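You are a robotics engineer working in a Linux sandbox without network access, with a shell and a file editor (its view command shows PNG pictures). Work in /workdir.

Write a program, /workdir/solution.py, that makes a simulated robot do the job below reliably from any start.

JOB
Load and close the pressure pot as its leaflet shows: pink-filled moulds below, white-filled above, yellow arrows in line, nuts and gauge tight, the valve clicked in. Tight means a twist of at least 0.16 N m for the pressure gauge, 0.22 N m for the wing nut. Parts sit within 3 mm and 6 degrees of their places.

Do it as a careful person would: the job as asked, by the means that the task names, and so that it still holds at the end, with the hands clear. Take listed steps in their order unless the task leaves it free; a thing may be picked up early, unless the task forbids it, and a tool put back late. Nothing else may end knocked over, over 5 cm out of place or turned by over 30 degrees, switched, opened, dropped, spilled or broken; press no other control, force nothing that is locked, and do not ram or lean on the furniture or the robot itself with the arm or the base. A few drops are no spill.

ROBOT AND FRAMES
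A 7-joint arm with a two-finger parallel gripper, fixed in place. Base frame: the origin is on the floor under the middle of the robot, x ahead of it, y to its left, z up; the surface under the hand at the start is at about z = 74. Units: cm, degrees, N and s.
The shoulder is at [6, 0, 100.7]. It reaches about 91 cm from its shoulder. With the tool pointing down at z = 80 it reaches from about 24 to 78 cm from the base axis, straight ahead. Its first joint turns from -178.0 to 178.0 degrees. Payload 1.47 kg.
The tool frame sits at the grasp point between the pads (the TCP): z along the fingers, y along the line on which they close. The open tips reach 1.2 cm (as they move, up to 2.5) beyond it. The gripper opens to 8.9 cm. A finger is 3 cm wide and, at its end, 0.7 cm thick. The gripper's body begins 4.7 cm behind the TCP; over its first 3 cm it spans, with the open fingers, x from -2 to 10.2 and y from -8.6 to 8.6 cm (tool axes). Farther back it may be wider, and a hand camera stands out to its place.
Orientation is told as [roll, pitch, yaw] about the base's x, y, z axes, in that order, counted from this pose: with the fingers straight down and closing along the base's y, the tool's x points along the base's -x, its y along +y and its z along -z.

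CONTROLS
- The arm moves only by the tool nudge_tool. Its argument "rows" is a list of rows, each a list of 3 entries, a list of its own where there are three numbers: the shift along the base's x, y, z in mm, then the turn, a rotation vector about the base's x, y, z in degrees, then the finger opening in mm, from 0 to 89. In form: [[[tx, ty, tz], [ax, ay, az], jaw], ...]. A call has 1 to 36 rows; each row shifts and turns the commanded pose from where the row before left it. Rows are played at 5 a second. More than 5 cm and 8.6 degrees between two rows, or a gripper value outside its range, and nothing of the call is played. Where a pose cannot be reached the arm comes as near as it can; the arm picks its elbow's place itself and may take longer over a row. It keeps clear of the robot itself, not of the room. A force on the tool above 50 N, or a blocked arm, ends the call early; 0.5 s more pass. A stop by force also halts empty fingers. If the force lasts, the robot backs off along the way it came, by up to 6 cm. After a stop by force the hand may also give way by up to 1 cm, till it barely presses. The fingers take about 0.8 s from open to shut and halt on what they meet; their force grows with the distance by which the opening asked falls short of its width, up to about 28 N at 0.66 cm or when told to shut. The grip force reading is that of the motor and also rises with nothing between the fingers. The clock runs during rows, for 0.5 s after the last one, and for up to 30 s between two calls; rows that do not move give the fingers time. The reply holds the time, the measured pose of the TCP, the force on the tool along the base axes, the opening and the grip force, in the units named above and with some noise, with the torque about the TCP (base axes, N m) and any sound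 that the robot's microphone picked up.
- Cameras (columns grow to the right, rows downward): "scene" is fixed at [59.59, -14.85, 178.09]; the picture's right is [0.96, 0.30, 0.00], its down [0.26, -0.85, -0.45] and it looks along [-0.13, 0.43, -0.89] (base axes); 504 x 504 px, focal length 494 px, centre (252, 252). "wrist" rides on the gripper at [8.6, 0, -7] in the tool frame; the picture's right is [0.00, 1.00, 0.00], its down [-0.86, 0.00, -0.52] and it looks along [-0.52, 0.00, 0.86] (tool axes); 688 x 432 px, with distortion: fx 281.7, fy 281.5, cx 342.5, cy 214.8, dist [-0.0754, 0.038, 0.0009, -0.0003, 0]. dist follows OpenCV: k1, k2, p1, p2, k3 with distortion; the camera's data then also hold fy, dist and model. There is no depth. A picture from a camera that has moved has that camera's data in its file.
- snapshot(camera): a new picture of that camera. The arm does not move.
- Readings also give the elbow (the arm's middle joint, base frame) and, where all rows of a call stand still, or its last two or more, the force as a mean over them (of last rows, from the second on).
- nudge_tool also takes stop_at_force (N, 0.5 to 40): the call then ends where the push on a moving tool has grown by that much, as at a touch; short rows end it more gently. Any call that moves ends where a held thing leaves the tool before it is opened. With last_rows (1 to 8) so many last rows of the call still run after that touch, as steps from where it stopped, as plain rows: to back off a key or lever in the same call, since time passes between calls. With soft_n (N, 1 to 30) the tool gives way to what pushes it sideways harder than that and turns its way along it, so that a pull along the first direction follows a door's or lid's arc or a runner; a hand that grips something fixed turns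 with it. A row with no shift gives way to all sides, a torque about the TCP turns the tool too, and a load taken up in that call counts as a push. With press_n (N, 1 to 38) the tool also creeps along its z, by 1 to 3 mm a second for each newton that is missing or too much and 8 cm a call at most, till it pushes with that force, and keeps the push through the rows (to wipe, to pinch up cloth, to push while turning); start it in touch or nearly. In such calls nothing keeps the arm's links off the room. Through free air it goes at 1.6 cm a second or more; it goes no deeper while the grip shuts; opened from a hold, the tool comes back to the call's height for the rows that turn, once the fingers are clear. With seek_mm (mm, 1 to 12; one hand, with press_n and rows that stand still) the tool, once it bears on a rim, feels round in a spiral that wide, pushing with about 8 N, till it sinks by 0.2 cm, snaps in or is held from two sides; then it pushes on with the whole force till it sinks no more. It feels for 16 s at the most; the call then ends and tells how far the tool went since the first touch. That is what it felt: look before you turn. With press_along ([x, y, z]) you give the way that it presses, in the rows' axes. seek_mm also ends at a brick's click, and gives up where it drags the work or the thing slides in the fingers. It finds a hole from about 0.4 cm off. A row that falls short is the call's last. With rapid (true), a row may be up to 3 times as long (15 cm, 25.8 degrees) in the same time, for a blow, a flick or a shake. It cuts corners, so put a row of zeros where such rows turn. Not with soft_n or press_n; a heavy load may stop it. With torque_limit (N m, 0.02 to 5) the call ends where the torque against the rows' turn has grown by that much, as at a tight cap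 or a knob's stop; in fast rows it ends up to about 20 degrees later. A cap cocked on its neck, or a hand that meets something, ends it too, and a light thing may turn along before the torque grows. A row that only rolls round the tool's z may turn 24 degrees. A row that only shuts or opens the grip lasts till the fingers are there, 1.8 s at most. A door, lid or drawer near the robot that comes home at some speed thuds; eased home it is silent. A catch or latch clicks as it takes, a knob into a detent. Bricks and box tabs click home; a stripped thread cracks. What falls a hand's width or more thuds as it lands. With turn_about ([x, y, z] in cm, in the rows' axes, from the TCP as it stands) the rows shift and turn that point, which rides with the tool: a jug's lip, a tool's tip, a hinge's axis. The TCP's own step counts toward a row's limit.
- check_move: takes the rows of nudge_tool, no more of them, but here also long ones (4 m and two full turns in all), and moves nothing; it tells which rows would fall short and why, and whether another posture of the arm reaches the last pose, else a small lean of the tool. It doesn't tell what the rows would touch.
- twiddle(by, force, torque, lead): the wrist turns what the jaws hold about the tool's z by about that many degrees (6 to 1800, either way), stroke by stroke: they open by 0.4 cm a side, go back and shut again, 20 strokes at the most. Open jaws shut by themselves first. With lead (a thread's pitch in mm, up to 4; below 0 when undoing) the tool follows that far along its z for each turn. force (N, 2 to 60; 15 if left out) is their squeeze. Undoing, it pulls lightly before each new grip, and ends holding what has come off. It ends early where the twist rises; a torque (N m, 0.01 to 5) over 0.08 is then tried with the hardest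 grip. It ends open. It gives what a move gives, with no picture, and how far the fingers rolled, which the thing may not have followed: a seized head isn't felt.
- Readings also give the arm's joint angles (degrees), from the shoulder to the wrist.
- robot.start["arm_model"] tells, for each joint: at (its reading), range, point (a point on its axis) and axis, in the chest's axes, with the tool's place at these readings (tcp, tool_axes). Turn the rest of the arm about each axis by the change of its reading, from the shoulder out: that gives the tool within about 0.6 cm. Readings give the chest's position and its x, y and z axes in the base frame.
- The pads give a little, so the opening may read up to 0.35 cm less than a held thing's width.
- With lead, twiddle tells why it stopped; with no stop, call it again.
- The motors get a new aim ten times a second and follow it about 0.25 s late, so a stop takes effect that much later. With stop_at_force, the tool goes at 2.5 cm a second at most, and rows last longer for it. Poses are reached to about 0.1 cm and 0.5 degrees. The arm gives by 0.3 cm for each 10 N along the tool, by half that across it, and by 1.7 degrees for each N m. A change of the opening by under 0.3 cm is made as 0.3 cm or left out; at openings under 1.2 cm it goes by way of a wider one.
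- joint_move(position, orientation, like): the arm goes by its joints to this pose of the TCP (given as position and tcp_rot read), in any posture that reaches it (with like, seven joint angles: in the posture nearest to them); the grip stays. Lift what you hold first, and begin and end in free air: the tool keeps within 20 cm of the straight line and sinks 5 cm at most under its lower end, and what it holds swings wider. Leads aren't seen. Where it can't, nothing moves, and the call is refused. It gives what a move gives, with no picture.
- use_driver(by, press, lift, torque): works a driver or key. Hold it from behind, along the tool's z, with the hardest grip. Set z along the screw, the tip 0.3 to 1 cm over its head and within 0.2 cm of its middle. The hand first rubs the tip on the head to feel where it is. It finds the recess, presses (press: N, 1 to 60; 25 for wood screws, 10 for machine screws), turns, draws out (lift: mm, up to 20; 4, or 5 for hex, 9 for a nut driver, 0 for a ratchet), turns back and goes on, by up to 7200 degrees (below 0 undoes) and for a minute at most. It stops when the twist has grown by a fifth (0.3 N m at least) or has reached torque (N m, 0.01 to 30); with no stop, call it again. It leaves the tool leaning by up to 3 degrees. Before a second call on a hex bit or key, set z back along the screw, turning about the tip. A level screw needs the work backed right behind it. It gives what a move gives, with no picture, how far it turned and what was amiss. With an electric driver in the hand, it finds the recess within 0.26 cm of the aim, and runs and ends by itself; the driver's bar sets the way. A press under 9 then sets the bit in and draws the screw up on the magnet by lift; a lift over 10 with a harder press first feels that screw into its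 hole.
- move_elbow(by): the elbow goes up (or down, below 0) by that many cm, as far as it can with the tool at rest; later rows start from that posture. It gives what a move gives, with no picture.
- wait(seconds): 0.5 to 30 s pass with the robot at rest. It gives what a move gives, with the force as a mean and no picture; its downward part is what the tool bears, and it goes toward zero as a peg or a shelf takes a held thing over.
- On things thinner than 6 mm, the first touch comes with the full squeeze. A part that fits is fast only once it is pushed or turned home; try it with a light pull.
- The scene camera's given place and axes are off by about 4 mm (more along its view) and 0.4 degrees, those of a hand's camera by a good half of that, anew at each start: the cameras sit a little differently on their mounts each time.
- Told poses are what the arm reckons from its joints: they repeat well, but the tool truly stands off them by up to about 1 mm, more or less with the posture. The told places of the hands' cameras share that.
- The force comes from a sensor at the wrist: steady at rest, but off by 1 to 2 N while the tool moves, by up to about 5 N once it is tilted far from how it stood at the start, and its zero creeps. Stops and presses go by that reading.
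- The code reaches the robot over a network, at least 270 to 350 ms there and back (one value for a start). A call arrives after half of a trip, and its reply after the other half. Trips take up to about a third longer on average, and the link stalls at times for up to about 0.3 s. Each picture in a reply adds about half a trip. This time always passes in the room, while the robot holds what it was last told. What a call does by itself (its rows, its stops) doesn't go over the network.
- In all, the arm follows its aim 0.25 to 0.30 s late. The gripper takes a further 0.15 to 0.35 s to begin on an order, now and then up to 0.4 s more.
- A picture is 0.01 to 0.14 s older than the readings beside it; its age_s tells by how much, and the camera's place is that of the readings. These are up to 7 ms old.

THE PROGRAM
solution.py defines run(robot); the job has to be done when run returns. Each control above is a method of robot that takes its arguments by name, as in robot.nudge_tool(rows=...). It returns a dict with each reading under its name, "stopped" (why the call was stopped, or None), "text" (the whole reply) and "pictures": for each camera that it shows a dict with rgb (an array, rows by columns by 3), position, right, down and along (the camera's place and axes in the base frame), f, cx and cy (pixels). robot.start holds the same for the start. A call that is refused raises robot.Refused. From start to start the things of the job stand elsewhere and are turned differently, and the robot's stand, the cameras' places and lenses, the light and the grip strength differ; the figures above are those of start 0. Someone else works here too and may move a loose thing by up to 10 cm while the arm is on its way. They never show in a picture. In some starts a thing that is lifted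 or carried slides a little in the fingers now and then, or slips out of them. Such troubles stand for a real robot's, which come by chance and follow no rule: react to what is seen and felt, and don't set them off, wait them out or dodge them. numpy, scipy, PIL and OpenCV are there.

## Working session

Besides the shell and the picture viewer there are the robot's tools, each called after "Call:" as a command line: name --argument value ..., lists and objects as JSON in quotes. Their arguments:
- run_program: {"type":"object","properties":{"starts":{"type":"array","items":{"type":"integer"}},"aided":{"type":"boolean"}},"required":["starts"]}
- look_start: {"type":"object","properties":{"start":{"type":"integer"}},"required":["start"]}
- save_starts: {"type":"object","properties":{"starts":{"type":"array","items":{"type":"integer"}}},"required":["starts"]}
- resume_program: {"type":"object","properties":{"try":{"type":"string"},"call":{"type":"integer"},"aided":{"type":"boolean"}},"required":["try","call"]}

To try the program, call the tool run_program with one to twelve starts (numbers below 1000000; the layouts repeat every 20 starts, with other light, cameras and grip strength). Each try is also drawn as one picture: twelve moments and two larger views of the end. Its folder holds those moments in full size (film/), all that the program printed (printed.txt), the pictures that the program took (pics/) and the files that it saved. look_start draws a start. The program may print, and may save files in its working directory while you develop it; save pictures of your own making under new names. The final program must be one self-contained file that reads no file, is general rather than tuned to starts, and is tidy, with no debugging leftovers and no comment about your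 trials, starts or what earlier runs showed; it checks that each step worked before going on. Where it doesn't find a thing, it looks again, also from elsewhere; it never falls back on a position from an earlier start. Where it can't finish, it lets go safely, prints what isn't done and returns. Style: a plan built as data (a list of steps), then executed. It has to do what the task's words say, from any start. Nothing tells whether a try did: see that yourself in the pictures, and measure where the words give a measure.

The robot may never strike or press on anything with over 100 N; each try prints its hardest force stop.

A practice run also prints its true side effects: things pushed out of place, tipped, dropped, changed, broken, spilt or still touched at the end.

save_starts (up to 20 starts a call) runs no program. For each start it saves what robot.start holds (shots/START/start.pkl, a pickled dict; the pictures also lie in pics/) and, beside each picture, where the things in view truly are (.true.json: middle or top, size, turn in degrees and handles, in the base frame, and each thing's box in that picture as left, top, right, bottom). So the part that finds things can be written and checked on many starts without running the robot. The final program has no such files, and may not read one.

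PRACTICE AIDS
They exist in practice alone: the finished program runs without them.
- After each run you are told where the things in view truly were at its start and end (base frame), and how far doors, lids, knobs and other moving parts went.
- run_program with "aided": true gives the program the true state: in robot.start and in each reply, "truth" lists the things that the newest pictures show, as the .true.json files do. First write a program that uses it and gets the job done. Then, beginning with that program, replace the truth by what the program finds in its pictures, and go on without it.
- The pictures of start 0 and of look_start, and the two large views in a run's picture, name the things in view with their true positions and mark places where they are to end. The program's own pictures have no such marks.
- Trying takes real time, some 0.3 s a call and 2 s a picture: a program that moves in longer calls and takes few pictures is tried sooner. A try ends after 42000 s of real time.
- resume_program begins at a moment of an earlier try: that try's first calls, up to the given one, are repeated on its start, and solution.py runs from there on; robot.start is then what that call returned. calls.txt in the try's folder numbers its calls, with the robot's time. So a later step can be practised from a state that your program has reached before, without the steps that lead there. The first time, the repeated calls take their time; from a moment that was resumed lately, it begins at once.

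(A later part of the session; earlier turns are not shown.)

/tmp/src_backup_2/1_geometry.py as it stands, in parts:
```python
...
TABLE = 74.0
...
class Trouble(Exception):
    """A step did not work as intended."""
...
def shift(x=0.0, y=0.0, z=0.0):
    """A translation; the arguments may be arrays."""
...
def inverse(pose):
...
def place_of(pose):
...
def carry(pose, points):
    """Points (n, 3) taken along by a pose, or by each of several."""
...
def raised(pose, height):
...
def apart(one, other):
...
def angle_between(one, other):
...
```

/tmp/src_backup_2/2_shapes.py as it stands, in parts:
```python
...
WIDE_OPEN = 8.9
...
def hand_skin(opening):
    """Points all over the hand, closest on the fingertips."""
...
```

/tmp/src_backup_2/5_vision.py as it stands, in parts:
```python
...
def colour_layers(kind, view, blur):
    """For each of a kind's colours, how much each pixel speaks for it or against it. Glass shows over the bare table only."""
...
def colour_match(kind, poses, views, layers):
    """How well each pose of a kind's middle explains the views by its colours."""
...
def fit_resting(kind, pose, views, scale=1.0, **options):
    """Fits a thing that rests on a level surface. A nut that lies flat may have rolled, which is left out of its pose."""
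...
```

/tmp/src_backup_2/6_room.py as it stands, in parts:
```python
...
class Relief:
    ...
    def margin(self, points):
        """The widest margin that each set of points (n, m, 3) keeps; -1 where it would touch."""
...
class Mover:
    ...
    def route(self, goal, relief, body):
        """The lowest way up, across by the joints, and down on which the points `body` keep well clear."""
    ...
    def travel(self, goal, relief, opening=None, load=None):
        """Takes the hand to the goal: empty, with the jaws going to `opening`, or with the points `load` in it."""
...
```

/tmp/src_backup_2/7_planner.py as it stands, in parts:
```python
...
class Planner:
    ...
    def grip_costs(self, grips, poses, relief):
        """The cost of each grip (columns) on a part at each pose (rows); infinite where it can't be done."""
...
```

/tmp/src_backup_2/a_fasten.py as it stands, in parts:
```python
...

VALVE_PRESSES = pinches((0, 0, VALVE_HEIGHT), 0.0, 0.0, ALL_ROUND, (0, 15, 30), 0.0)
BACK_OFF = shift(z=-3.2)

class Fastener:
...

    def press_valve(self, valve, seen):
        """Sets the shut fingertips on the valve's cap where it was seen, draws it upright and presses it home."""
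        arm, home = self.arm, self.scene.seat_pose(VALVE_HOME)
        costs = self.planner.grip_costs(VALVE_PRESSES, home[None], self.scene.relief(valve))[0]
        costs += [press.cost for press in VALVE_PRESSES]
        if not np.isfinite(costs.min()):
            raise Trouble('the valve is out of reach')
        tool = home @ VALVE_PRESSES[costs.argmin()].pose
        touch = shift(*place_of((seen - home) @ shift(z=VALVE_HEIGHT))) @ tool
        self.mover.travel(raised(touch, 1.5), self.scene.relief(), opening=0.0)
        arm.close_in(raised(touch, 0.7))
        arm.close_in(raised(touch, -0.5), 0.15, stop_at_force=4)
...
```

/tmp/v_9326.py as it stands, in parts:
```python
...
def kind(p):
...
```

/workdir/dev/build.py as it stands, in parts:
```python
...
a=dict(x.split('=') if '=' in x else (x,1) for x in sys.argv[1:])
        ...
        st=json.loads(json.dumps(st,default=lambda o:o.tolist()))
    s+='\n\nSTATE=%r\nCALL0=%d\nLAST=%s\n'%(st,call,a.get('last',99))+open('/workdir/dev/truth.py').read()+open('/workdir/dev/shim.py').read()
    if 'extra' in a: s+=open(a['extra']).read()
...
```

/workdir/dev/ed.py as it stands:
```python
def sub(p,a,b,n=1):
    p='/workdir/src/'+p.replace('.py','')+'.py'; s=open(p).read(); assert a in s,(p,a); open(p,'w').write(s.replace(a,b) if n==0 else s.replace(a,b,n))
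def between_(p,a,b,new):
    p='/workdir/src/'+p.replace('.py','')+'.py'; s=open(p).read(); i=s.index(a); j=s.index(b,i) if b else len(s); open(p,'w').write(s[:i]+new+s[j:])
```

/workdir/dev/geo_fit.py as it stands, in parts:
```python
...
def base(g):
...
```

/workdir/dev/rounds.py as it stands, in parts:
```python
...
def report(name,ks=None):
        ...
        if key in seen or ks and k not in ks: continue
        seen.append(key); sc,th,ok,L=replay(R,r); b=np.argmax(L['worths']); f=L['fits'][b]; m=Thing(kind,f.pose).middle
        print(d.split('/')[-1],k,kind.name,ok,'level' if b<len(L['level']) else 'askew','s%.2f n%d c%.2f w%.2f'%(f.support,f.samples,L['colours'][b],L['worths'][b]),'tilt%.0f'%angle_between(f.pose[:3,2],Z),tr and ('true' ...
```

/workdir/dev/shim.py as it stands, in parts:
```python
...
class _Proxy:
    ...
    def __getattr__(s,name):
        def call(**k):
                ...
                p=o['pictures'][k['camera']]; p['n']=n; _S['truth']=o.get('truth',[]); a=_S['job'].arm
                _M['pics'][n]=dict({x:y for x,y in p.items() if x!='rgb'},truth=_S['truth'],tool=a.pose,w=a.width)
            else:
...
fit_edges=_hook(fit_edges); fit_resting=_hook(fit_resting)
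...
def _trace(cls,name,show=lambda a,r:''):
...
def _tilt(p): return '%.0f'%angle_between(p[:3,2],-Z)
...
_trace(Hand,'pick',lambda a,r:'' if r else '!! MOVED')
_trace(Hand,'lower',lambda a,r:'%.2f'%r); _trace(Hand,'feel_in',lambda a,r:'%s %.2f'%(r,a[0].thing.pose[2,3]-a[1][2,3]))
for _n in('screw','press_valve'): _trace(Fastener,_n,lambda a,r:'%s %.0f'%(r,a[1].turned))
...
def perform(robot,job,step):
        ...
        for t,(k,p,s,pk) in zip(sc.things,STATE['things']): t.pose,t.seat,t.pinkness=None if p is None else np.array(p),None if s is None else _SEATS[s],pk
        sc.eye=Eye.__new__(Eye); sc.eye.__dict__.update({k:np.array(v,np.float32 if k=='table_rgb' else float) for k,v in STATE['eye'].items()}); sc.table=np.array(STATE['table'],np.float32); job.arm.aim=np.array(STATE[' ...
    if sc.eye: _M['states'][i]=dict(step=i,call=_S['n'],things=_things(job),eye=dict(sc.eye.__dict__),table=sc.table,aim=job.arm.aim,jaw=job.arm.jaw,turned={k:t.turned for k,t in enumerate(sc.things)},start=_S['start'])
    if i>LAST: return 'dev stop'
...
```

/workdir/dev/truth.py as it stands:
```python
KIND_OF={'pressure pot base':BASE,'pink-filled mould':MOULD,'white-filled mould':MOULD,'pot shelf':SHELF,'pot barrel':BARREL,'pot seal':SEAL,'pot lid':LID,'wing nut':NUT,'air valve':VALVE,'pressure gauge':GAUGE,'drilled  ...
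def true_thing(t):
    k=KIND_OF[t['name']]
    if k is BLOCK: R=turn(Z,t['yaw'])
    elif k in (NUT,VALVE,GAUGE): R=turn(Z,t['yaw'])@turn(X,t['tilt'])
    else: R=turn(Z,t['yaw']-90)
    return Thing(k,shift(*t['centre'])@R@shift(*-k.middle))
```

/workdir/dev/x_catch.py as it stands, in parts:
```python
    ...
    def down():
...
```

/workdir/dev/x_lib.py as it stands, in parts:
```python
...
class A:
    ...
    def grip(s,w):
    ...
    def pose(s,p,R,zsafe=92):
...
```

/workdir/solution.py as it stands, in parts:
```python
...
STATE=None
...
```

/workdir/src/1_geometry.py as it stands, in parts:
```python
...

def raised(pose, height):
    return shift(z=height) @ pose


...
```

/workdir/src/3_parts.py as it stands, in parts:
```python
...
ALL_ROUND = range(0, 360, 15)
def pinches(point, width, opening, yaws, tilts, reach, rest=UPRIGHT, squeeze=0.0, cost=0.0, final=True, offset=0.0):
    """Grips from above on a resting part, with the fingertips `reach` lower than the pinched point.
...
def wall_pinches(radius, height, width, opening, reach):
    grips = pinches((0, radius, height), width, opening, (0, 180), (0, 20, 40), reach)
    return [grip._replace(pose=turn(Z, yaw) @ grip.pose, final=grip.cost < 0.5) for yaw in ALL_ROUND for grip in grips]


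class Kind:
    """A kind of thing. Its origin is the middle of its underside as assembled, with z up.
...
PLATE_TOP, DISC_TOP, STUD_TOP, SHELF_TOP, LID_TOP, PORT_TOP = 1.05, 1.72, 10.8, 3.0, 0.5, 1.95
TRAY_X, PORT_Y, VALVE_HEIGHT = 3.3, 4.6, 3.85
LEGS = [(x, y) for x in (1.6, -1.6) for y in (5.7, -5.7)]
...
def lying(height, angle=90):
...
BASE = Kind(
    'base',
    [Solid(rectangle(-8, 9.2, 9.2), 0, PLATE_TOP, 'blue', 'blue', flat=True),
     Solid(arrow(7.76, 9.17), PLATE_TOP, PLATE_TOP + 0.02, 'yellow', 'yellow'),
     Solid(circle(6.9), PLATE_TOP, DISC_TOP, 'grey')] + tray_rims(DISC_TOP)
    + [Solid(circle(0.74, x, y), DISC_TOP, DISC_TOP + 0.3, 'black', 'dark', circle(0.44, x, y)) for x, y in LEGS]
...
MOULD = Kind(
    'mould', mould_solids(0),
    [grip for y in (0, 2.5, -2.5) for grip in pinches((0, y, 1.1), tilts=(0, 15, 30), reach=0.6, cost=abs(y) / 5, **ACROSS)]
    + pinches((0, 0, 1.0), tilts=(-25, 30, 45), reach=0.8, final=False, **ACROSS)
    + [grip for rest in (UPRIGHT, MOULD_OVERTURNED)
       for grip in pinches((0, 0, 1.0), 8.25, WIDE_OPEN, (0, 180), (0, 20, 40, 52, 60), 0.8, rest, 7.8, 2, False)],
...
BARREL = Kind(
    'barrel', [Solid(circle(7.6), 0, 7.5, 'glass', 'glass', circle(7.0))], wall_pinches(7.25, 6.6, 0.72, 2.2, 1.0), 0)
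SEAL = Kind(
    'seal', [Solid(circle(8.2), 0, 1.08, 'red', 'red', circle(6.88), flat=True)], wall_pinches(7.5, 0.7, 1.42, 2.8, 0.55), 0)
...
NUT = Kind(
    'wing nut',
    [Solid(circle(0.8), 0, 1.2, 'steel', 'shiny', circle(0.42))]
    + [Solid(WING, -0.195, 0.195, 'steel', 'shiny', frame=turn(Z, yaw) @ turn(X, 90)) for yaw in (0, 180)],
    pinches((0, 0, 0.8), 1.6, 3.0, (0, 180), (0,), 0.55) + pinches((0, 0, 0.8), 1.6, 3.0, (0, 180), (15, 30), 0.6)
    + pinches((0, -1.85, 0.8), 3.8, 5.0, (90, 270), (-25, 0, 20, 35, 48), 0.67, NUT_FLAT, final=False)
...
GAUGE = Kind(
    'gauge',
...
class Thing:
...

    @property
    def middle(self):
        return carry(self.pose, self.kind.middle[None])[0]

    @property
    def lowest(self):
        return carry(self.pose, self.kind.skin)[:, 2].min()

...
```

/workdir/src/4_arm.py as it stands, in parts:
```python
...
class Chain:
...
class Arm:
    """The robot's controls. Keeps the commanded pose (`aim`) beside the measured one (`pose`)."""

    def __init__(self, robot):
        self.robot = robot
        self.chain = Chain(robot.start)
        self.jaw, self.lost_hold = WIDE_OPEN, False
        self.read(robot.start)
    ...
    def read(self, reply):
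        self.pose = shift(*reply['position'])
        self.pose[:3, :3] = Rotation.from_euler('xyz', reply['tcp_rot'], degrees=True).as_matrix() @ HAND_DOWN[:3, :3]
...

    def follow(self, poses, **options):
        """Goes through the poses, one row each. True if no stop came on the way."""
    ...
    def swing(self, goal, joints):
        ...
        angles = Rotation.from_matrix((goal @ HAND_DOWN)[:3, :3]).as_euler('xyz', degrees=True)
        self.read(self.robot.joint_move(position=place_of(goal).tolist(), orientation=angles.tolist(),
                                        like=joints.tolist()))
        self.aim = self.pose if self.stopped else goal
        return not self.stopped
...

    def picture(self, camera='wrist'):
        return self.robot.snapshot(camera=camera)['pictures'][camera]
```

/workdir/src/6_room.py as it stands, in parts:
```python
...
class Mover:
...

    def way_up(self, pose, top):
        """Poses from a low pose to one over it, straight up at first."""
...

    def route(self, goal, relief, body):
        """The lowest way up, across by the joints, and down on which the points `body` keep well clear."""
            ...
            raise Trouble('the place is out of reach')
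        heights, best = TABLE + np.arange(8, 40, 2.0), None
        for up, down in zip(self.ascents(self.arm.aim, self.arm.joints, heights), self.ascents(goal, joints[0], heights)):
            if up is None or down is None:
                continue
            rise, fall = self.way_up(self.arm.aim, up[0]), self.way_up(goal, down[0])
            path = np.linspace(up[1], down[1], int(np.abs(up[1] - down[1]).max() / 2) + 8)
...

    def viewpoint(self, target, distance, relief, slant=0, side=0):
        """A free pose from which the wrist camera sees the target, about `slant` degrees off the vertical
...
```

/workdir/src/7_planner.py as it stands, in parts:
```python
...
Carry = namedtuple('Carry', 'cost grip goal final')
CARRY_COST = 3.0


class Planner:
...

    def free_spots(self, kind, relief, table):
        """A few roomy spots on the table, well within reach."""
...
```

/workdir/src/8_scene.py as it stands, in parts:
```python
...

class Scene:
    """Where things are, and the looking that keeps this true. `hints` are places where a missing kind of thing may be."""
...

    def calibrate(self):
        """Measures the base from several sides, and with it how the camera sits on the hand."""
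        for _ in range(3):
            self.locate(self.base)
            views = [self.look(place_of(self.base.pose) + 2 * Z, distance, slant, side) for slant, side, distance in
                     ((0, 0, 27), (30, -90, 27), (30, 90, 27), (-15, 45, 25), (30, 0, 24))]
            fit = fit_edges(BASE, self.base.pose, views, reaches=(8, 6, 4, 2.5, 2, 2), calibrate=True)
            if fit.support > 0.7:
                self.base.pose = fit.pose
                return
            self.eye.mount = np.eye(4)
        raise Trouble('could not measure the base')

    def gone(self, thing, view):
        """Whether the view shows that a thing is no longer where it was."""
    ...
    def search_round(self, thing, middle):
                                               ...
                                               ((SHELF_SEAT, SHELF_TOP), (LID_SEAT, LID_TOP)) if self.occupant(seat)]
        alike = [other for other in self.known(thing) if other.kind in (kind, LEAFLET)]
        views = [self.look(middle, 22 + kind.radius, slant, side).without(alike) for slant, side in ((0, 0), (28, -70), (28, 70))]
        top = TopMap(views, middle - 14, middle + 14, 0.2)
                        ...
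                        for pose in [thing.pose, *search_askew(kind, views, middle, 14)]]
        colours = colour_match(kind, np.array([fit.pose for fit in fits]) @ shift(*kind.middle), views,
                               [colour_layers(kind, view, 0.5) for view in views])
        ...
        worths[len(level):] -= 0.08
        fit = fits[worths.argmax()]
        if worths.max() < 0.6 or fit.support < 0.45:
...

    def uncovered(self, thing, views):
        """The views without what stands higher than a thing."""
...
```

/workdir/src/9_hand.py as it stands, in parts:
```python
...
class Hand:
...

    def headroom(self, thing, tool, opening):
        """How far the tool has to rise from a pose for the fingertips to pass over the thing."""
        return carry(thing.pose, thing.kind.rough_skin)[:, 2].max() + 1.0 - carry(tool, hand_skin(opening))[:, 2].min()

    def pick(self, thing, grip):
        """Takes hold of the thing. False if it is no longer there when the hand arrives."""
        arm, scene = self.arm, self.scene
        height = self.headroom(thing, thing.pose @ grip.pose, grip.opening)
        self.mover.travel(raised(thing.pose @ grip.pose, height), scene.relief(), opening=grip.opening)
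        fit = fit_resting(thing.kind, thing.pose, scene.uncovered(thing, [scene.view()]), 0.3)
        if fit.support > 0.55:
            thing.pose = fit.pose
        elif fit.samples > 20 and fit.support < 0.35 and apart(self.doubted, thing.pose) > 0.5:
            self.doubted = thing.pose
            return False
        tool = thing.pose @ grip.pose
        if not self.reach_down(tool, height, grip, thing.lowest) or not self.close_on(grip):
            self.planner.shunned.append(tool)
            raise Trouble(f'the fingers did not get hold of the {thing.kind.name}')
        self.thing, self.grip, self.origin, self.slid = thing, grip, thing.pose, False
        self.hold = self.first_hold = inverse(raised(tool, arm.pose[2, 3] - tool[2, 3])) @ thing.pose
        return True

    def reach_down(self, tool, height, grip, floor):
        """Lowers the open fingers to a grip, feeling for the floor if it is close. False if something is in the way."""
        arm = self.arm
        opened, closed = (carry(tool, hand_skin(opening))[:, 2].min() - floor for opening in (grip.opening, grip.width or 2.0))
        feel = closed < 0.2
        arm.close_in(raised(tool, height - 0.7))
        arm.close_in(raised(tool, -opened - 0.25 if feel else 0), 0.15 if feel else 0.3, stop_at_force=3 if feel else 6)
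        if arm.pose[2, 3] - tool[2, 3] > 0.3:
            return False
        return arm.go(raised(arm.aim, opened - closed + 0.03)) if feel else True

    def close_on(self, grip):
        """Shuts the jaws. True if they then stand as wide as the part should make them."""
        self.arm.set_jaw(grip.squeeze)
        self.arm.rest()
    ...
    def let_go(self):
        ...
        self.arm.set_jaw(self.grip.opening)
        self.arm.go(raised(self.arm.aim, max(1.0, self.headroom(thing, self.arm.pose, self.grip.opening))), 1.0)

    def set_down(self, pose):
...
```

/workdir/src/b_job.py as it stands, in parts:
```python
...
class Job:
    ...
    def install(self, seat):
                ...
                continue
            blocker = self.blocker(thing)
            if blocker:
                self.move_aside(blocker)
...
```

```bash
cd /workdir && cp -r src /tmp/src_backup_3 && python3 - <<'E'
exec(open('dev/ed.py').read())
sub('1_geometry','''def raised(pose, height):
    return shift(z=height) @ pose
''','''def raised(pose, height, way=Z):
    return shift(*np.multiply.outer(way, height)) @ pose
''')
# arm: height correction
sub('4_arm','''    """The robot's controls. Keeps the commanded pose (`aim`) beside the measured one (`pose`)."""
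''','''    """The robot's controls. Keeps the commanded pose (`aim`) beside the measured one (`pose`).

    `excess` is how much too high the robot tells its poses; it is taken off all of them.
    """
''')
sub('4_arm','self.jaw, self.lost_hold = WIDE_OPEN, False','self.jaw, self.lost_hold, self.excess = WIDE_OPEN, False, 0.0')
sub('4_arm',"self.pose = shift(*reply['position'])","self.pose = shift(*(reply['position'] - self.excess * Z))")
sub('4_arm','''    def follow(self, poses, **options):''','''    def correct_height(self, excess):
        self.excess += excess
        self.pose, self.aim = raised(self.pose, -excess), raised(self.aim, -excess)

    def follow(self, poses, **options):''')
sub('4_arm','''        self.read(self.robot.joint_move(position=place_of(goal).tolist(), orientation=angles.tolist(),
                                        like=joints.tolist()))
''','''        position = place_of(raised(goal, self.excess))
        self.read(self.robot.joint_move(position=position.tolist(), orientation=angles.tolist(), like=joints.tolist()))
''')
sub('4_arm','''    def picture(self, camera='wrist'):
        return self.robot.snapshot(camera=camera)['pictures'][camera]
''','''    def picture(self):
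        picture = self.robot.snapshot(camera='wrist')['pictures']['wrist']
        return dict(picture, position=picture['position'] - self.excess * Z)
''')
# knee
between_('6_room','    def way_up(self','    def route(self','''    def knee(self, pose, joints):
        """How far the arm reaches straight up from a pose, 3 cm at the most."""
        rises = np.array([3.0, 2.0, 1.0, 0.0])
        return rises[np.argmax((self.chain.solve(raised(pose, rises), joints)[1] > 3) | (rises == 0))]

    def way_up(self, pose, knee, top):
        """Poses from a low pose to one over it, straight up as far as the knee."""
        bend = raised(pose, min(top[2, 3] - pose[2, 3], knee))
        legs = [self.arm.steps_to(a, b, 2.0) for a, b in ((pose, bend), (bend, top)) if apart(a, b) > 0.01]
        return np.concatenate([[pose]] + legs)

''')
sub('6_room','''        heights, best = TABLE + np.arange(8, 40, 2.0), None
''','''        heights, best = TABLE + np.arange(8, 40, 2.0), None
        knees = self.knee(self.arm.aim, self.arm.joints), self.knee(goal, joints[0])
''')
sub('6_room','self.way_up(self.arm.aim, up[0]), self.way_up(goal, down[0])','self.way_up(self.arm.aim, knees[0], up[0]), self.way_up(goal, knees[1], down[0])')
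# ring approach
sub('3_parts','''    @property
    def pink(self):''','''    @property
    def way_in(self):
        """The side from which the fingers come: from above, but along the axis of a ring."""
        return self.pose[:3, 2] if self.kind.solids[0].ring else Z

    @property
    def pink(self):''')
sub('3_parts','(0, 180), (0, 20, 40), reach)','(0, 180), (0, 20, 40, -45), reach)')
sub('3_parts','''SEAL = Kind(''','''BARREL_OVERTURNED = lying(7.5, 180)
SEAL = Kind(''')
between_('9_hand','    def headroom(self','    def close_on(self','''    def headroom(self, thing, tool, opening):
        """How far the tool has to draw back from a pose for the fingertips to pass over the thing."""
        top = np.max(carry(thing.pose, thing.kind.rough_skin) @ thing.way_in)
        return top + 1.0 - np.min(carry(tool, hand_skin(opening)) @ thing.way_in)

    def pick(self, thing, grip):
        """Takes hold of the thing. False if it is no longer there when the hand arrives."""
        arm, scene = self.arm, self.scene
        height = self.headroom(thing, thing.pose @ grip.pose, grip.opening)
        self.mover.travel(raised(thing.pose @ grip.pose, height, thing.way_in), scene.relief(), opening=grip.opening)
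        fit = fit_resting(thing.kind, thing.pose, scene.uncovered(thing, [scene.view()]), 0.3)
        if fit.support > 0.55 and not thing.fallen:
            thing.pose = fit.pose
        elif fit.samples > 20 and fit.support < 0.35 and apart(self.doubted, thing.pose) > 0.5:
            self.doubted = thing.pose
            return False
        tool = thing.pose @ grip.pose
        if not self.reach_down(thing, grip, height) or not self.close_on(grip):
            self.planner.shunned.append(tool)
            raise Trouble(f'the fingers did not get hold of the {thing.kind.name}')
        self.thing, self.grip, self.origin, self.slid = thing, grip, thing.pose, False
        self.hold = self.first_hold = inverse(raised(tool, arm.pose[2, 3] - tool[2, 3])) @ thing.pose
        return True

    def reach_down(self, thing, grip, height):
        """Lowers the open fingers to a grip, feeling for the floor if it is close. False if something is in the way."""
        arm, tool, way = self.arm, thing.pose @ grip.pose, thing.way_in
        opened, closed = (carry(tool, hand_skin(opening))[:, 2].min() - thing.lowest
                          for opening in (grip.opening, grip.width or 2.0))
        feel = closed < 0.2
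        arm.close_in(raised(tool, height - 0.7, way))
        arm.close_in(raised(tool, -opened - 0.25 if feel else 0), 0.15 if feel else 0.3, stop_at_force=3 if feel else 6)
        if place_of(arm.pose - tool) @ way > 0.3:
            return False
        return arm.go(raised(arm.aim, opened - closed + 0.03)) if feel else True

''')
sub('9_hand','''        self.arm.go(raised(self.arm.aim, max(1.0, self.headroom(thing, self.arm.pose, self.grip.opening))), 1.0)
''','''        height = max(1.0, self.headroom(thing, self.arm.pose, self.grip.opening))
        self.arm.go(raised(self.arm.aim, height, thing.way_in), 1.0)
''')
# search_round
sub('8_scene','''        alike = [other for other in self.known(thing) if other.kind in (kind, LEAFLET)]
''','''        alike = [other for other in self.known(thing) if other.kind in (kind, LEAFLET) or (kind, other.kind) == (NUT, GAUGE)]
''')
between_('8_scene','        fit = fits[worths.argmax()]','    def uncovered(self','''        best = worths.argmax()
        if kind is NUT:
            best = max([index for index, fit in enumerate(level) if fit.support > 0.45 and same_lie(fit.pose, fits[best].pose)]
                       or [best], key=lambda index: worths[index])
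        if worths.max() < 0.6 or fits[best].support < 0.45:
            return False
        found = Thing(kind, fits[best].pose)
        sunk = self.relief(thing).height(found.middle[None]) - found.lowest
        self.adopt(thing, raised(found.pose, sunk if 0 < sunk < 0.35 else 0), views)
        thing.fallen = best >= len(level) or not thing.at_rest
        return True

''')
sub('8_scene','''class Scene:''','''def same_lie(one, other):
    """Whether two poses differ by little but a roll about their z axis."""
    return apart(one, other) < 0.4 and angle_between(one[:3, 2], other[:3, 2]) < 8


class Scene:''')
between_('8_scene','    def calibrate(self):','    def gone(self','''    def calibrate(self):
        """Measures the base from several sides, and with it how the camera sits on the hand."""
        views = [self.look(place_of(self.base.pose) + 2 * Z, distance, slant, side) for slant, side, distance in
                 ((0, 0, 27), (30, -90, 27), (30, 90, 27), (-15, 45, 25), (30, 0, 24))]
        fit = fit_edges(BASE, self.base.pose, views, reaches=(8, 6, 4, 2.5, 2, 2), calibrate=True)
        if fit.support < 0.7 or apart(fit.pose, self.base.pose) > 1.2:
            self.eye.mount = np.eye(4)
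            raise Trouble('could not measure the base')
        self.base.pose = fit.pose

''')
# touching
sub('a_fasten','''VALVE_PRESSES = pinches((0, 0, VALVE_HEIGHT), 0.0, 0.0, ALL_ROUND, (0, 15, 30), 0.0)
''','')
between_('a_fasten','    def press_valve(self','\n\n\n' if False else '','''    def press_valve(self, valve, seen):
        """Sets the shut fingertips on the valve's cap where it was seen, draws it upright and presses it home."""
        cap = shift(z=VALVE_HEIGHT)
        home = self.scene.seat_pose(VALVE_HOME) @ cap
        tool = self.planner.fingertips_on(home, self.scene.relief(valve))
        self.mover.touch(shift(*place_of(seen @ cap - home)) @ tool, self.scene.relief())
        self.arm.push_down(raised(tool, -0.4), 40)
        self.arm.go(raised(self.arm.aim, 2.5), 1.0)


''')
sub('6_room','''    def viewpoint(self''','''    def touch(self, tool, relief):
        """Feels with the shut fingertips for a surface that they would meet at a pose. Gives how much higher it is."""
        self.travel(raised(tool, 1.5), relief, opening=0.0)
        self.arm.close_in(raised(tool, 0.7))
        self.arm.close_in(raised(tool, -0.6), 0.15, stop_at_force=4)
        return self.arm.pose[2, 3] - tool[2, 3]

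    def viewpoint(self''')
sub('7_planner','''CARRY_COST = 3.0
''','''CARRY_COST = 3.0
PRESSES = pinches((0, 0, 0), 0.0, 0.0, ALL_ROUND, (0, 15, 30), 0.0)
''')
sub('7_planner','''    def free_spots(self''','''    def fingertips_on(self, spot, relief):
        """The best pose of the tool for setting the shut fingertips on a spot."""
        costs = self.grip_costs(PRESSES, raised(spot, 0.5)[None], relief)[0] + [press.cost for press in PRESSES]
        if not np.isfinite(costs.min()):
            raise Trouble('the spot to be touched is out of reach')
        return spot @ PRESSES[costs.argmin()].pose

    def free_spots(self''')
sub('b_job','''    def calibrate(self):
        self.scene.calibrate()
''','''    def calibrate(self):
        """Feels the floor of a tray to set the arm's heights right, and then measures the base."""
        scene = self.scene
        scene.locate(scene.base)
        tool = self.planner.fingertips_on(scene.seat_pose(LOWER_TRAYS[0]), scene.relief())
        excess = self.mover.touch(tool, scene.relief())
        if not self.arm.stopped or abs(excess) > 0.55:
            raise Trouble('the base is not felt where it was seen')
        self.arm.correct_height(excess)
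        scene.calibrate()
''')
sub('b_job','''            blocker = self.blocker(thing)
''','''            if thing.kind is BARREL:
                ends = [Thing(BARREL, pose) for pose in (thing.pose, thing.pose @ BARREL_OVERTURNED)]
                thing.pose = min(ends, key=lambda end: self.access(end, scene.known(thing)).min()).pose
            blocker = self.blocker(thing)
''')
s=open('dev/shim.py').read()
s=s.replace("truth=_S['truth'],tool=a.pose,w=a.width)","truth=_S['truth'],tool=a.pose,w=a.width,position=p['position']-a.excess*Z)")
s=s.replace("job.arm.jaw=STATE['jaw'];","job.arm.jaw=STATE['jaw']; job.arm.excess=STATE.get('excess',0.); job.arm.pose=raised(job.arm.pose,-job.arm.excess);")
s=s.replace("jaw=job.arm.jaw,","jaw=job.arm.jaw,excess=job.arm.excess,")
s=s.replace("_trace(Hand,'lower'","_trace(Mover,'touch',lambda a,r:'%.3f tilt %s'%(r,_tilt(a[1]))); _trace(Hand,'lower'")
open('dev/shim.py','w').write(s)
E
tail -15 src/a_fasten.py; cat > dev/x_touch.py <<'E'

def _tt(job):
    sc=job.scene
    for spot in job.planner.free_spots(MOULD,sc.relief(),sc.table)[:2]:
        tool=job.planner.fingertips_on(shift(*spot,TABLE),sc.relief()); r=job.mover.touch(tool,sc.relief())
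        _S['troubles'].append('table %.3f (excess %.3f)'%(r,job.arm.excess))
    tool=job.planner.fingertips_on(sc.seat_pose(LOWER_TRAYS[1]),sc.relief()); _S['troubles'].append('tray2 %.3f'%job.mover.touch(tool,sc.relief()))
PLAN[2]=Step('touch test',_tt)
E
python3 dev/build.py last=2 extra=dev/x_touch.py; (echo "STARTS=range(0,20,4)"; cat dev/plan.py) | dev/v
```

```text
                arm.go(arm.aim @ BACK_OFF, 1.0)
                return level >= twist
            offset = offset - Z * sinking * went
            angle = self.sweep(lambda angles: shift(*offset) @ wrench.tool_at(angles), angle, self.first_angle(thing, wrench), 21)

    def press_valve(self, valve, seen):
        """Sets the shut fingertips on the valve's cap where it was seen, draws it upright and presses it home."""
        cap = shift(z=VALVE_HEIGHT)
        home = self.scene.seat_pose(VALVE_HOME) @ cap
        tool = self.planner.fingertips_on(home, self.scene.relief(valve))
        self.mover.touch(shift(*place_of(seen @ cap - home)) @ tool, self.scene.relief())
        self.arm.push_down(raised(tool, -0.4), 40)
        self.arm.go(raised(self.arm.aim, 2.5), 1.0)


0 5s m7 m7 s3 m7 m7 b4 s5 l3 w14:0:62>28:15 w15:20:62>28:0 w14:0:62>28:0 w4:20:62>28:0 v7:53>38 g4
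4 3s m7 m7 s3 m7 m7 b4 s5 l4 w11:62>28:0 w10:62>28:0 w12:62>28:0 w11:62>28:0 v8:53>38 g4
8 3s m7 m6 s3 m7 m7 b4 s4 l3 w11:62>28:0 w14:0:62>28:15 w12:62>28:0 w14:0:62>28:15 v12:20:52>38 g4
12 4s m7 m6 s3 m7 m8 b4 s4 l3 w14:0:62>28:0 w14:0:62>28:0 w14:0:62>28:0 w14:0:62>28:0 v8:53>38 g4
16 4s m7 m7 s3 m7 m7 b4 s4 l3 w10:62>28:0 w14:0:62>28:15 w14:0:62>28:0 w16:0:62>28:0 v8:53>38 g4
```

Call:
run_program --starts '[323,132,259,238]' --aided true

```text
start 323: the program ran to its end; ended at 160 s after 72 calls; force stops 0; side effects: pot base is still touched; picture: runs/029_start323/film.png
truly, at the start (base frame, cm): pressure pot base middle [49.1, 43.3, 79.4], turned -52.0 degrees; pot shelf middle [21.4, 42.0, 76.9], turned -50.0 degrees; pink-filled mould middle [25.0, 26.7, 74.8], turned -47.0 degrees; pink-filled mould middle [44.7, 21.1, 74.8], turned 42.0 degrees; white-filled mould middle [36.9, 24.0, 74.8], turned 72.0 degrees; white-filled mould middle [32.1, 34.1, 74.8], turned -53.0 degrees; pot barrel middle [33.2, 55.1, 77.7], turned 45.0 degrees; pot seal middle [9.5, 67.8, 74.5], turned 103.0 degrees; pot lid middle [55.6, 5.6, 75.4], turned 139.0 degrees; pressure gauge middle [61.8, 19.0, 75.8], turned -7.0 degrees; air valve middle [67.3, 30.6, 75.1], turned -19.0 degrees; wing nut middle [71.6, -0.3, 74.8], turned 169.0 degrees; wing nut middle [77.2, 24.0, 74.8], turned -87.0 degrees; wing nut middle [62.2, 37.0, 74.8], turned -119.0 degrees; wing nut middle [64.9, -13.2, 74.8], turned -72.0 degrees
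truly, at the end (base frame, cm): pressure pot base middle [49.1, 43.3, 79.4], turned -52.0 degrees; pot shelf middle [21.4, 42.0, 76.9], turned -50.0 degrees; pink-filled mould middle [25.0, 26.7, 74.8], turned -47.0 degrees; pink-filled mould middle [44.7, 21.1, 74.8], turned 42.0 degrees; white-filled mould middle [36.9, 24.0, 74.8], turned 72.0 degrees; white-filled mould middle [32.1, 34.1, 74.8], turned -53.0 degrees; pot barrel middle [33.2, 55.1, 77.7], turned 45.0 degrees; pot seal middle [9.5, 67.8, 74.5], turned 103.0 degrees; pot lid middle [55.6, 5.6, 75.4], turned 139.0 degrees; pressure gauge middle [61.8, 19.0, 75.8], turned -7.0 degrees; wing nut middle [77.2, 24.0, 74.8], turned -87.0 degrees; drilled block middle [61.1, 24.5, 74.9], turned -42.0 degrees; pressure pot leaflet middle [66.0, 61.1, 87.3], turned -49.0 degrees
Stopped: dev stop. Not done: put a pink-filled mould on the base; stan ['table -0.120 (excess 0.354)', 'table -0.070 (excess 0.354)', 'tray2 -0.030']

start 132: the program ran to its end; ended at 160 s after 72 calls; force stops 0; side effects: none; picture: runs/029_start132/film.png
truly, at the start (base frame, cm): pressure pot base middle [40.0, 47.6, 79.4], turned -141.0 degrees; pot shelf middle [6.4, 47.5, 76.9], turned -42.0 degrees; pink-filled mould middle [15.1, 35.5, 74.8], turned -40.0 degrees; pink-filled mould middle [62.6, 30.2, 74.8], turned 169.0 degrees; white-filled mould middle [26.9, 22.3, 74.8], turned -120.0 degrees; white-filled mould middle [25.0, 39.5, 74.8], turned 45.0 degrees; pot barrel middle [24.1, 59.3, 77.7], turned 52.0 degrees; pot seal middle [6.5, 73.4, 74.5], turned 124.0 degrees; pot lid middle [45.3, 15.3, 75.4], turned -49.0 degrees; pressure gauge middle [52.2, 39.7, 75.8], turned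 31.0 degrees; air valve middle [61.1, -4.5, 75.1], turned -125.0 degrees; wing nut middle [73.6, 21.1, 74.8], turned 177.0 degrees; wing nut middle [50.8, 2.1, 74.8], turned -116.0 degrees; wing nut middle [26.4, 31.3, 74.8], turned 121.0 degrees; wing nut middle [65.8, 20.3, 74.8], turned 142.0 degrees
truly, at the end (base frame, cm): pressure pot base middle [40.0, 47.6, 79.4], turned -141.0 degrees; pot shelf middle [6.4, 47.5, 76.9], turned -42.0 degrees; pink-filled mould middle [15.1, 35.5, 74.8], turned -40.0 degrees; pink-filled mould middle [62.6, 30.2, 74.8], turned 169.0 degrees; white-filled mould middle [26.9, 22.3, 74.8], turned -120.0 degrees; white-filled mould middle [25.0, 39.5, 74.8], turned 45.0 degrees; pot barrel middle [24.1, 59.3, 77.7], turned 52.0 degrees; pot seal middle [6.5, 73.4, 74.5], turned 124.0 degrees; pot lid middle [45.3, 15.3, 75.4], turned -49.0 degrees; pressure gauge middle [52.2, 39.7, 75.8], turned 31.0 degrees; air valve middle [61.1, -4.5, 75.1], turned -125.0 degrees; wing nut middle [73.6, 21.1, 74.8], turned 177.0 degrees; wing nut middle [50.8, 2.1, 74.8], turned -116.0 degrees; wing nut middle [26.4, 31.3, 74.8], turned 121.0 degrees; wing nut middle [65.8, 20.3, 74.8], turned 142.0 degrees; pressure pot leaflet middle [59.8, 60.5, 87.3], turned -45.0 degrees
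Stopped: dev stop. Not done: put a pink-filled mould on the base; stan ['table -0.090 (excess 0.094)', 'table -0.080 (excess 0.094)', 'tray2 0.010']

start 259: the program ran to its end; ended at 112 s after 46 calls; force stops 0; side effects: none; picture: runs/029_start259/film.png
truly, at the start (base frame, cm): pressure pot base middle [42.8, 42.4, 79.4], turned -41.0 degrees; pot shelf middle [15.5, 43.8, 76.9], turned -38.0 degrees; pink-filled mould middle [19.4, 26.9, 74.8], turned -36.0 degrees; pink-filled mould middle [36.5, 23.9, 74.8], turned -43.0 degrees; white-filled mould middle [29.8, 20.5, 74.8], turned -42.0 degrees; white-filled mould middle [29.4, 35.7, 74.8], turned -40.0 degrees; pot barrel middle [28.8, 56.2, 77.7], turned 48.0 degrees; pot seal middle [0.7, 64.0, 74.5], turned 29.0 degrees; pot lid middle [47.7, 12.9, 75.4], turned -50.0 degrees; pressure gauge middle [61.1, 29.4, 75.8], turned -40.0 degrees; air valve middle [64.8, 39.4, 75.1], turned -9.0 degrees; wing nut middle [35.7, 5.0, 74.8], turned 112.0 degrees; wing nut middle [59.3, 5.6, 74.8], turned 17.0 degrees; wing nut middle [68.7, 1.4, 74.8], turned 135.0 degrees; wing nut middle [76.0, 7.8, 74.8], turned -90.0 degrees
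truly, at the end (base frame, cm): pressure pot base middle [42.8, 42.4, 79.4], turned -41.0 degrees; pot shelf middle [15.5, 43.8, 76.9], turned -38.0 degrees; pink-filled mould middle [19.4, 26.9, 74.8], turned -36.0 degrees; pink-filled mould middle [36.5, 23.9, 74.8], turned -43.0 degrees; white-filled mould middle [29.8, 20.5, 74.8], turned -42.0 degrees; white-filled mould middle [29.4, 35.7, 74.8], turned -40.0 degrees; pot barrel middle [28.8, 56.2, 77.7], turned 48.0 degrees; pot seal middle [0.7, 64.0, 74.5], turned 29.0 degrees; pot lid middle [47.7, 12.9, 75.4], turned -50.0 degrees; air valve middle [64.8, 39.4, 75.1], turned -9.0 degrees; wing nut middle [35.7, 5.0, 74.8], turned 112.0 degrees; wing nut middle [59.3, 5.6, 74.8], turned 17.0 degrees; wing nut middle [68.7, 1.4, 74.8], turned 135.0 degrees; wing nut middle [76.0, 7.8, 74.8], turned -90.0 degrees; drilled block middle [54.1, 25.8, 74.9], turned -45.0 degrees; pressure pot leaflet middle [50.3, 66.9, 87.3], turned -49.0 degrees
Stopped: dev stop. Not done: put a pink-filled mould on the base; stan ['table -0.080 (excess 0.054)', 'table -0.070 (excess 0.054)', 'tray2 0.010']

start 238: the program ran to its end; ended at 127 s after 59 calls; force stops 0; side effects: none; picture: runs/029_start238/film.png
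truly, at the start (base frame, cm): pressure pot base middle [43.2, 38.8, 79.4], turned -43.0 degrees; pot shelf middle [21.1, 31.6, 76.9], turned -44.0 degrees; pink-filled mould middle [1.4, 50.6, 74.8], turned 29.0 degrees; pink-filled mould middle [60.6, 32.6, 74.8], turned -116.0 degrees; white-filled mould middle [29.5, 18.5, 74.8], turned -46.0 degrees; white-filled mould middle [36.1, 25.3, 74.8], turned -67.0 degrees; pot barrel middle [29.7, 51.6, 77.7], turned 45.0 degrees; pot seal middle [12.5, 69.0, 74.5], turned -64.0 degrees; pot lid middle [47.8, 12.7, 75.4], turned 45.0 degrees; pressure gauge middle [55.4, 24.5, 76.7], turned -45.0 degrees; air valve middle [62.7, 8.0, 75.1], turned -148.0 degrees; wing nut middle [71.5, 22.5, 74.8], turned -35.0 degrees; wing nut middle [69.8, 4.0, 74.8], turned -40.0 degrees; wing nut middle [57.8, 2.1, 74.8], turned 94.0 degrees; wing nut middle [64.0, -0.8, 74.8], turned 173.0 degrees
truly, at the end (base frame, cm): pressure pot base middle [43.2, 38.8, 79.4], turned -43.0 degrees; pot shelf middle [21.1, 31.6, 76.9], turned -44.0 degrees; pink-filled mould middle [1.4, 50.6, 74.8], turned 29.0 degrees; pink-filled mould middle [60.6, 32.6, 74.8], turned -116.0 degrees; white-filled mould middle [29.5, 18.5, 74.8], turned -46.0 degrees; white-filled mould middle [36.1, 25.3, 74.8], turned -67.0 degrees; pot barrel middle [29.7, 51.6, 77.7], turned 45.0 degrees; pot seal middle [12.5, 69.0, 74.5], turned -64.0 degrees; pot lid middle [47.8, 12.7, 75.4], turned 45.0 degrees; pressure gauge middle [55.4, 24.5, 76.7], turned -45.0 degrees; air valve middle [62.7, 8.0, 75.1], turned -148.0 degrees; wing nut middle [69.8, 4.0, 74.8], turned -40.0 degrees; wing nut middle [57.8, 2.1, 74.8], turned 94.0 degrees; wing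 nut middle [64.0, -0.8, 74.8], turned 173.0 degrees; drilled block middle [57.6, 22.3, 74.9], turned -45.0 degrees; pressure pot leaflet middle [66.3, 50.8, 87.3], turned -48.0 degrees
Stopped: dev stop. Not done: put a pink-filled mould on the base; stan ['table -0.080 (excess 0.144)', 'table -0.110 (excess 0.144)', 'tray2 -0.020']
```

```bash
cd /workdir && python3 - <<'E'
exec(open('dev/ed.py').read())
sub('b_job',"fingertips_on(scene.seat_pose(LOWER_TRAYS[0]), scene.relief())","fingertips_on(scene.base.pose @ shift(-TRAY_X, 0, TRAY_FLOOR), scene.relief())")
sub('3_parts',"TRAY_X, PORT_Y, VALVE_HEIGHT = 3.3, 4.6, 3.85","TRAY_X, TRAY_FLOOR, PORT_Y, VALVE_HEIGHT = 3.3, 1.83, 4.6, 3.85")
E
cat > dev/x_barrel.py <<'E'

_inst=Job.install
def _i2(job,seat):
    if not _S.get('once'):
        _S['once']=1; job.arm.aim=job.arm.pose; job.arm.jaw=0.; job.scene.loose(BARREL)[0].fallen=True
    return _inst(job,seat)
PLAN[8]=Step('barrel',_i2,[BARREL_SEAT]); _S['n']=171
E
python3 dev/build.py last=9 from=028_start345:8 extra=dev/x_barrel.py; sed -n 165,175p runs/028_start345/calls.txt | cut -c1-150
```

```text
resume 028_start345 call 157
165 335.9 s nudge_tool
166 337.2 s wait
167 340.1 s nudge_tool
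168 340.4 s snapshot
169 343.0 s nudge_tool
170 343.9 s joint_move
171 345.6 s nudge_tool
172 347.8 s nudge_tool
173 350.6 s joint_move
174 351.0 s snapshot
175 355.2 s joint_move
```

Call:
resume_program --try "028_start345" --call 171 --aided true

```text
start 345: the program ran to its end; ended at 535 s after 86 calls; force stops 0; side effects: none; picture: runs/030_start345/film.png
truly, at the start (base frame, cm): pressure pot base middle [41.9, 40.9, 79.4], turned -55.0 degrees; pot shelf middle [11.4, 41.2, 76.9], turned 135.0 degrees; pink-filled mould middle [18.6, 30.8, 74.8], turned -38.0 degrees; pink-filled mould middle [34.3, 23.9, 74.8], turned -33.0 degrees; white-filled mould middle [26.4, 20.2, 74.8], turned -55.0 degrees; white-filled mould middle [27.1, 33.4, 74.8], turned -44.0 degrees; pot barrel middle [28.3, 55.4, 77.7], turned 44.0 degrees; pot seal middle [4.0, 65.7, 74.5], turned 55.0 degrees; pot lid middle [44.9, 12.4, 75.4], turned -45.0 degrees; pressure gauge middle [71.2, 17.2, 75.8], turned -15.0 degrees; air valve middle [49.9, -0.2, 75.1], turned 36.0 degrees; wing nut middle [60.5, 15.5, 74.8], turned -88.0 degrees; wing nut middle [71.9, 8.7, 74.8], turned -169.0 degrees; wing nut middle [60.9, 34.8, 74.8], turned -25.0 degrees; wing nut middle [62.4, 7.0, 74.8], turned -51.0 degrees; drilled block middle [54.1, 25.8, 74.9], turned -45.0 degrees
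truly, at the end (base frame, cm): pressure pot base middle [41.9, 40.9, 79.4], turned -55.0 degrees; pot shelf middle [42.4, 41.2, 78.7], turned 125.0 degrees; pink-filled mould middle [39.7, 39.3, 76.6], turned -55.0 degrees; white-filled mould middle [45.2, 43.1, 79.6], turned 126.0 degrees; white-filled mould middle [39.9, 39.4, 79.6], turned -55.0 degrees; pot barrel middle [42.4, 41.1, 78.9], turned -34.0 degrees; pot seal middle [42.5, 41.1, 82.5], turned 29.0 degrees; pot lid middle [44.9, 12.4, 75.4], turned -45.0 degrees; pressure gauge middle [71.2, 17.2, 75.8], turned -15.0 degrees; air valve middle [49.9, -0.2, 75.1], turned 36.0 degrees; wing nut middle [60.5, 15.5, 74.8], turned -88.0 degrees; wing nut middle [71.9, 8.7, 74.8], turned -169.0 degrees; wing nut middle [60.9, 34.8, 74.8], turned -25.0 degrees; wing nut middle [62.4, 7.0, 74.8], turned -51.0 degrees; pressure pot leaflet middle [61.3, 59.5, 87.3], turned -48.0 degrees; drilled block middle [54.1, 25.8, 74.9], turned -45.0 degrees
Stopped: dev stop. Not done: put the lid on with the arrows in line; p []
```

```bash
cd /workdir && dev/lg 030_start345 8 9 | grep -v "search_round barrel \[" | head -50
```

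```text
STEP 8 barrel call 171 t0 cpu0 mb100
 = search_round True (22.35 64.52 81.61) tilt90 fallen1 true (22.3 64.5 81.6) yaw34 tilt90
 = locate (22.35 64.52 81.61) pink0.00 err(.05 .02 .01 0)
 = next_carry cost10.6 w0.7 final0 tilt 45>45
  fit#21 pick barrel [182] s0.70 n209 d(.05 -.04 0) (0 0 -.2) err(.10 -.02 .01 0)
 > set_down
 = lower .17
 = locate (14.05 49.88 77.75) pink0.00 err(.15 -.12 .05 0)
 = next_carry cost3.6 w0.7 final1 tilt 0>0
  fit#23 pick barrel [200] s0.63 n280 d(.03 .02 0) (0 0 -.3) err(.17 -.10 .05 0)
 > fit_in barrel
  fit#24 sight barrel [206] s0.61 n208 d(0 0 -.05) (.4 .1 0) err(.17 0 .01 0)
  fit#25 sight barrel [210] s0.65 n207 d(-.03 -.02 -.03) (.4 0 -.2) err(.08 .03 -.02 0)
  fit#26 track_pot base [210] s0.92 n95 d(.03 0 0) (0 0 0) err(.12 -.11 0 .29)
 = lower .10
  fit#27 track_pot base [218, 220] s0.81 n252 d(-.03 .04 0) (0 0 0) err(.09 -.07 0 .30)
  fit#28 inspect barrel [218, 220] s0.73 n374 d(-.03 -.07 -.09) (-.1 0 .7) err(.09 -.09 .02 0)
 = inspect s0.73 tilt0.2
 = confirm off(.11 .03 .02)
STEP 9 put the seal on the barrel call 220 t450 cpu7 mb202
 = locate (4.20 65.62 74.54) pink0.00 err(.20 -.08 .04 0)
 = next_carry cost4.3 w1.4 final1 tilt 0>0
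  fit#29 pick seal [226] s0.01 n214 d(-.09 .07 0) (0 0 -.1) err(4.01 6.19 .04 0)
 = pick !! MOVED
 = locate (.18 59.50 74.54) pink0.00 err(.08 0 .04 0)
 = next_carry cost4.3 w1.4 final1 tilt 0>0
  fit#30 pick seal [236] s0.90 n214 d(.02 -.04 0) (0 0 -.2) err(.10 -.04 .04 0)
 > fit_in seal
  fit#31 sight seal [243] s0.71 n142 d(.01 -.09 -.10) (-.8 -.4 .4) err(.02 0 -.01 0)
  fit#32 sight seal [247] s0.43 n145 d(-.03 -.06 -.11) (-.8 -.3 .3) err(.03 .01 -.03 0)
  fit#33 track_pot base [247] s0.75 n72 d(.03 .01 0) (0 0 -.1) err(.12 -.06 0 .15)
 = lower .46
 > feel_in
 = feel_in True .09
  fit#34 track_pot base [255, 257] s0.93 n170 d(-.02 -.02 0) (0 0 .1) err(.10 -.08 0 .26)
  fit#35 inspect seal [255, 257] s0.94 n576 d(.07 .11 -.22) (-1.4 .2 -1.0) err(.08 -.11 -.14 0)
 = inspect s0.94 tilt0.7
 = confirm off(.09 -.17 -.13)
Stopped: dev stop. Not done: put the lid on with the arrows in line; put a nut on its stud; run the wing nut down; put a wing nut on its stud; run the wing nut down; put a wing nut on its st
```

```bash
cd /workdir && sed -i "s/b=np.argmax(L\['worths'\])/b=L['best']/" dev/rounds.py && (cat dev/rounds.py; echo "report('028_start281'); report('028_start260'); report('028_start323'); report('027_start69'); report('027_start90')") | timeout 570 dev/v
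```

```text
028_start281 0 seal True level s0.99 n821 c1.07 w1.52 tilt0 ('true', 0, 'err', [0.1, -0.1, 0.0], 'far8')
028_start281 1 wing nut True level s0.81 n597 c0.99 w1.30 tilt88 ('true', 90, 'err', [0.1, 0.0, 0.0], 'far2')
028_start281 2 wing nut True level s0.67 n687 c0.48 w0.91 tilt120 ('true', 121, 'err', [0.0, 0.0, 0.0], 'far3')
028_start281 3 wing nut True level s0.71 n603 c0.42 w0.92 tilt91 ('true', 90, 'err', [0.1, 0.0, 0.0], 'far10')
028_start281 4 wing nut True level s0.80 n615 c0.98 w1.29 tilt89 ('true', 90, 'err', [0.0, -0.0, 0.0], 'far0')
028_start281 5 wing nut True level s0.71 n663 c0.99 w1.20 tilt90 ('true', 90, 'err', [0.1, -0.1, 0.0], 'far7')
028_start281 6 wing nut True level s0.71 n685 c0.26 w0.84 tilt120 ('true', 121, 'err', [0.0, -0.0, 0.0], 'far4')
028_start260 0 wing nut True level s0.76 n671 c0.64 w1.08 tilt90 ('true', 90, 'err', [0.0, -0.1, 0.0], 'far12')
028_start260 1 wing nut False level s0.41 n164 c-0.12 w0.36 tilt0 ('true', 0, 'err', [-18.6, 0.4, -0.0], 'far22')
028_start260 2 wing nut True level s0.83 n703 c0.84 w1.25 tilt89 ('true', 90, 'err', [-0.1, 0.0, 0.0], 'far3')
028_start260 3 wing nut True level s0.82 n617 c1.04 w1.34 tilt90 ('true', 90, 'err', [-0.1, 0.0, 0.0], 'far0')
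028_start260 4 wing nut True level s0.73 n695 c1.04 w1.25 tilt90 ('true', 90, 'err', [-0.1, 0.1, 0.0], 'far7')
028_start260 5 wing nut True level s0.86 n671 c0.36 w1.04 tilt0 ('true', 0, 'err', [-0.1, 0.1, -0.0], 'far4')
028_start260 6 wing nut True level s0.72 n685 c0.78 w1.11 tilt90 ('true', 90, 'err', [-0.1, -0.0, 0.0], 'far3')
028_start260 7 wing nut True level s0.75 n694 c0.75 w1.13 tilt90 ('true', 90, 'err', [-0.1, -0.0, 0.0], 'far2')
028_start260 9 wing nut True level s0.81 n609 c0.50 w1.07 tilt0 ('true', 0, 'err', [-0.1, 0.0, -0.0], 'far3')
028_start260 10 wing nut True level s0.74 n700 c0.71 w1.09 tilt88 ('true', 90, 'err', [-0.1, 0.0, 0.0], 'far3')
028_start260 11 wing nut True level s0.79 n615 c0.71 w1.14 tilt88 ('true', 90, 'err', [-0.1, 0.0, 0.0], 'far0')
028_start323 0 mould True askew s0.79 n532 c1.07 w1.24 tilt5 ('true', 0, 'err', [-0.0, 0.3, 0.0], 'far1')
028_start323 1 wing nut True level s0.66 n664 c0.41 w0.86 tilt0 ('true', 0, 'err', [0.2, 0.2, -0.0], 'far2')
028_start323 2 wing nut True level s0.72 n701 c0.78 w1.11 tilt90 ('true', 90, 'err', [-0.1, 0.3, 0.0], 'far3')
028_start323 3 wing nut True level s0.67 n672 c0.74 w1.04 tilt89 ('true', 90, 'err', [-0.0, 0.3, 0.0], 'far0')
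027_start69 0 wing nut True askew s0.72 n150 c0.12 w0.70 tilt28 ('true', 90, 'err', [-15.2, -4.1, 13.5], 'far21')
027_start69 1 wing nut True askew s0.79 n588 c0.61 w1.01 tilt96 ('true', 90, 'err', [-0.0, 0.1, -0.1], 'far16')
027_start69 2 wing nut True level s0.77 n670 c0.76 w1.15 tilt90 ('true', 90, 'err', [-0.0, 0.0, 0.0], 'far0')
027_start69 3 wing nut True level s0.81 n659 c0.28 w0.95 tilt0 ('true', 0, 'err', [-0.0, -0.0, -0.0], 'far1')
027_start90 0 mould True askew s0.89 n540 c1.16 w1.36 tilt7 ('true', 3, 'err', [-0.0, -0.1, -0.1], 'far0')
027_start90 1 wing nut True level s0.79 n678 c0.75 w1.17 tilt120 ('true', 121, 'err', [-0.0, -0.1, 0.0], 'far5')
```

```bash
cd /workdir && python3 - <<'E'
exec(open('dev/ed.py').read())
between_('8_scene','        colours = colour_match(kind, np.array','        best = worths.argmax()','''        poses, relief = np.array([fit.pose for fit in fits]), self.relief(thing)
        colours = colour_match(kind, poses @ shift(*kind.middle), views, [colour_layers(kind, view, 0.5) for view in views])
        skins = carry(poses, kind.rough_skin)
        afloat = (relief.margin(skins) > 0.5) & (skins[..., 2].min(1) > TABLE + 0.7)
        worths = np.array([fit.support * min(fit.samples / 100, 1) for fit in fits]) + np.minimum(colours, 1.1) / 2 - afloat
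        worths[len(level):] -= 0.08
''')
sub('8_scene','sunk = self.relief(thing).height(','sunk = relief.height(')
E
(cat dev/rounds.py; echo "report('027_start69'); report('027_start90')") | timeout 570 dev/v; python3 dev/build.py
```

```text
027_start69 0 wing nut False level s0.16 n677 c-0.55 w-0.12 tilt90 ('true', 90, 'err', [-17.1, -0.3, 0.0], 'far21')
027_start69 1 wing nut True askew s0.79 n588 c0.61 w1.01 tilt96 ('true', 90, 'err', [-0.0, 0.1, -0.1], 'far16')
027_start69 2 wing nut True level s0.77 n670 c0.76 w1.15 tilt90 ('true', 90, 'err', [-0.0, 0.0, 0.0], 'far0')
027_start69 3 wing nut True level s0.81 n659 c0.28 w0.95 tilt0 ('true', 0, 'err', [-0.0, -0.0, -0.0], 'far1')
027_start90 0 mould True askew s0.89 n540 c1.16 w1.36 tilt7 ('true', 3, 'err', [-0.0, -0.1, -0.1], 'far0')
027_start90 1 wing nut True level s0.79 n678 c0.75 w1.17 tilt120 ('true', 121, 'err', [-0.0, -0.1, 0.0], 'far5')
```

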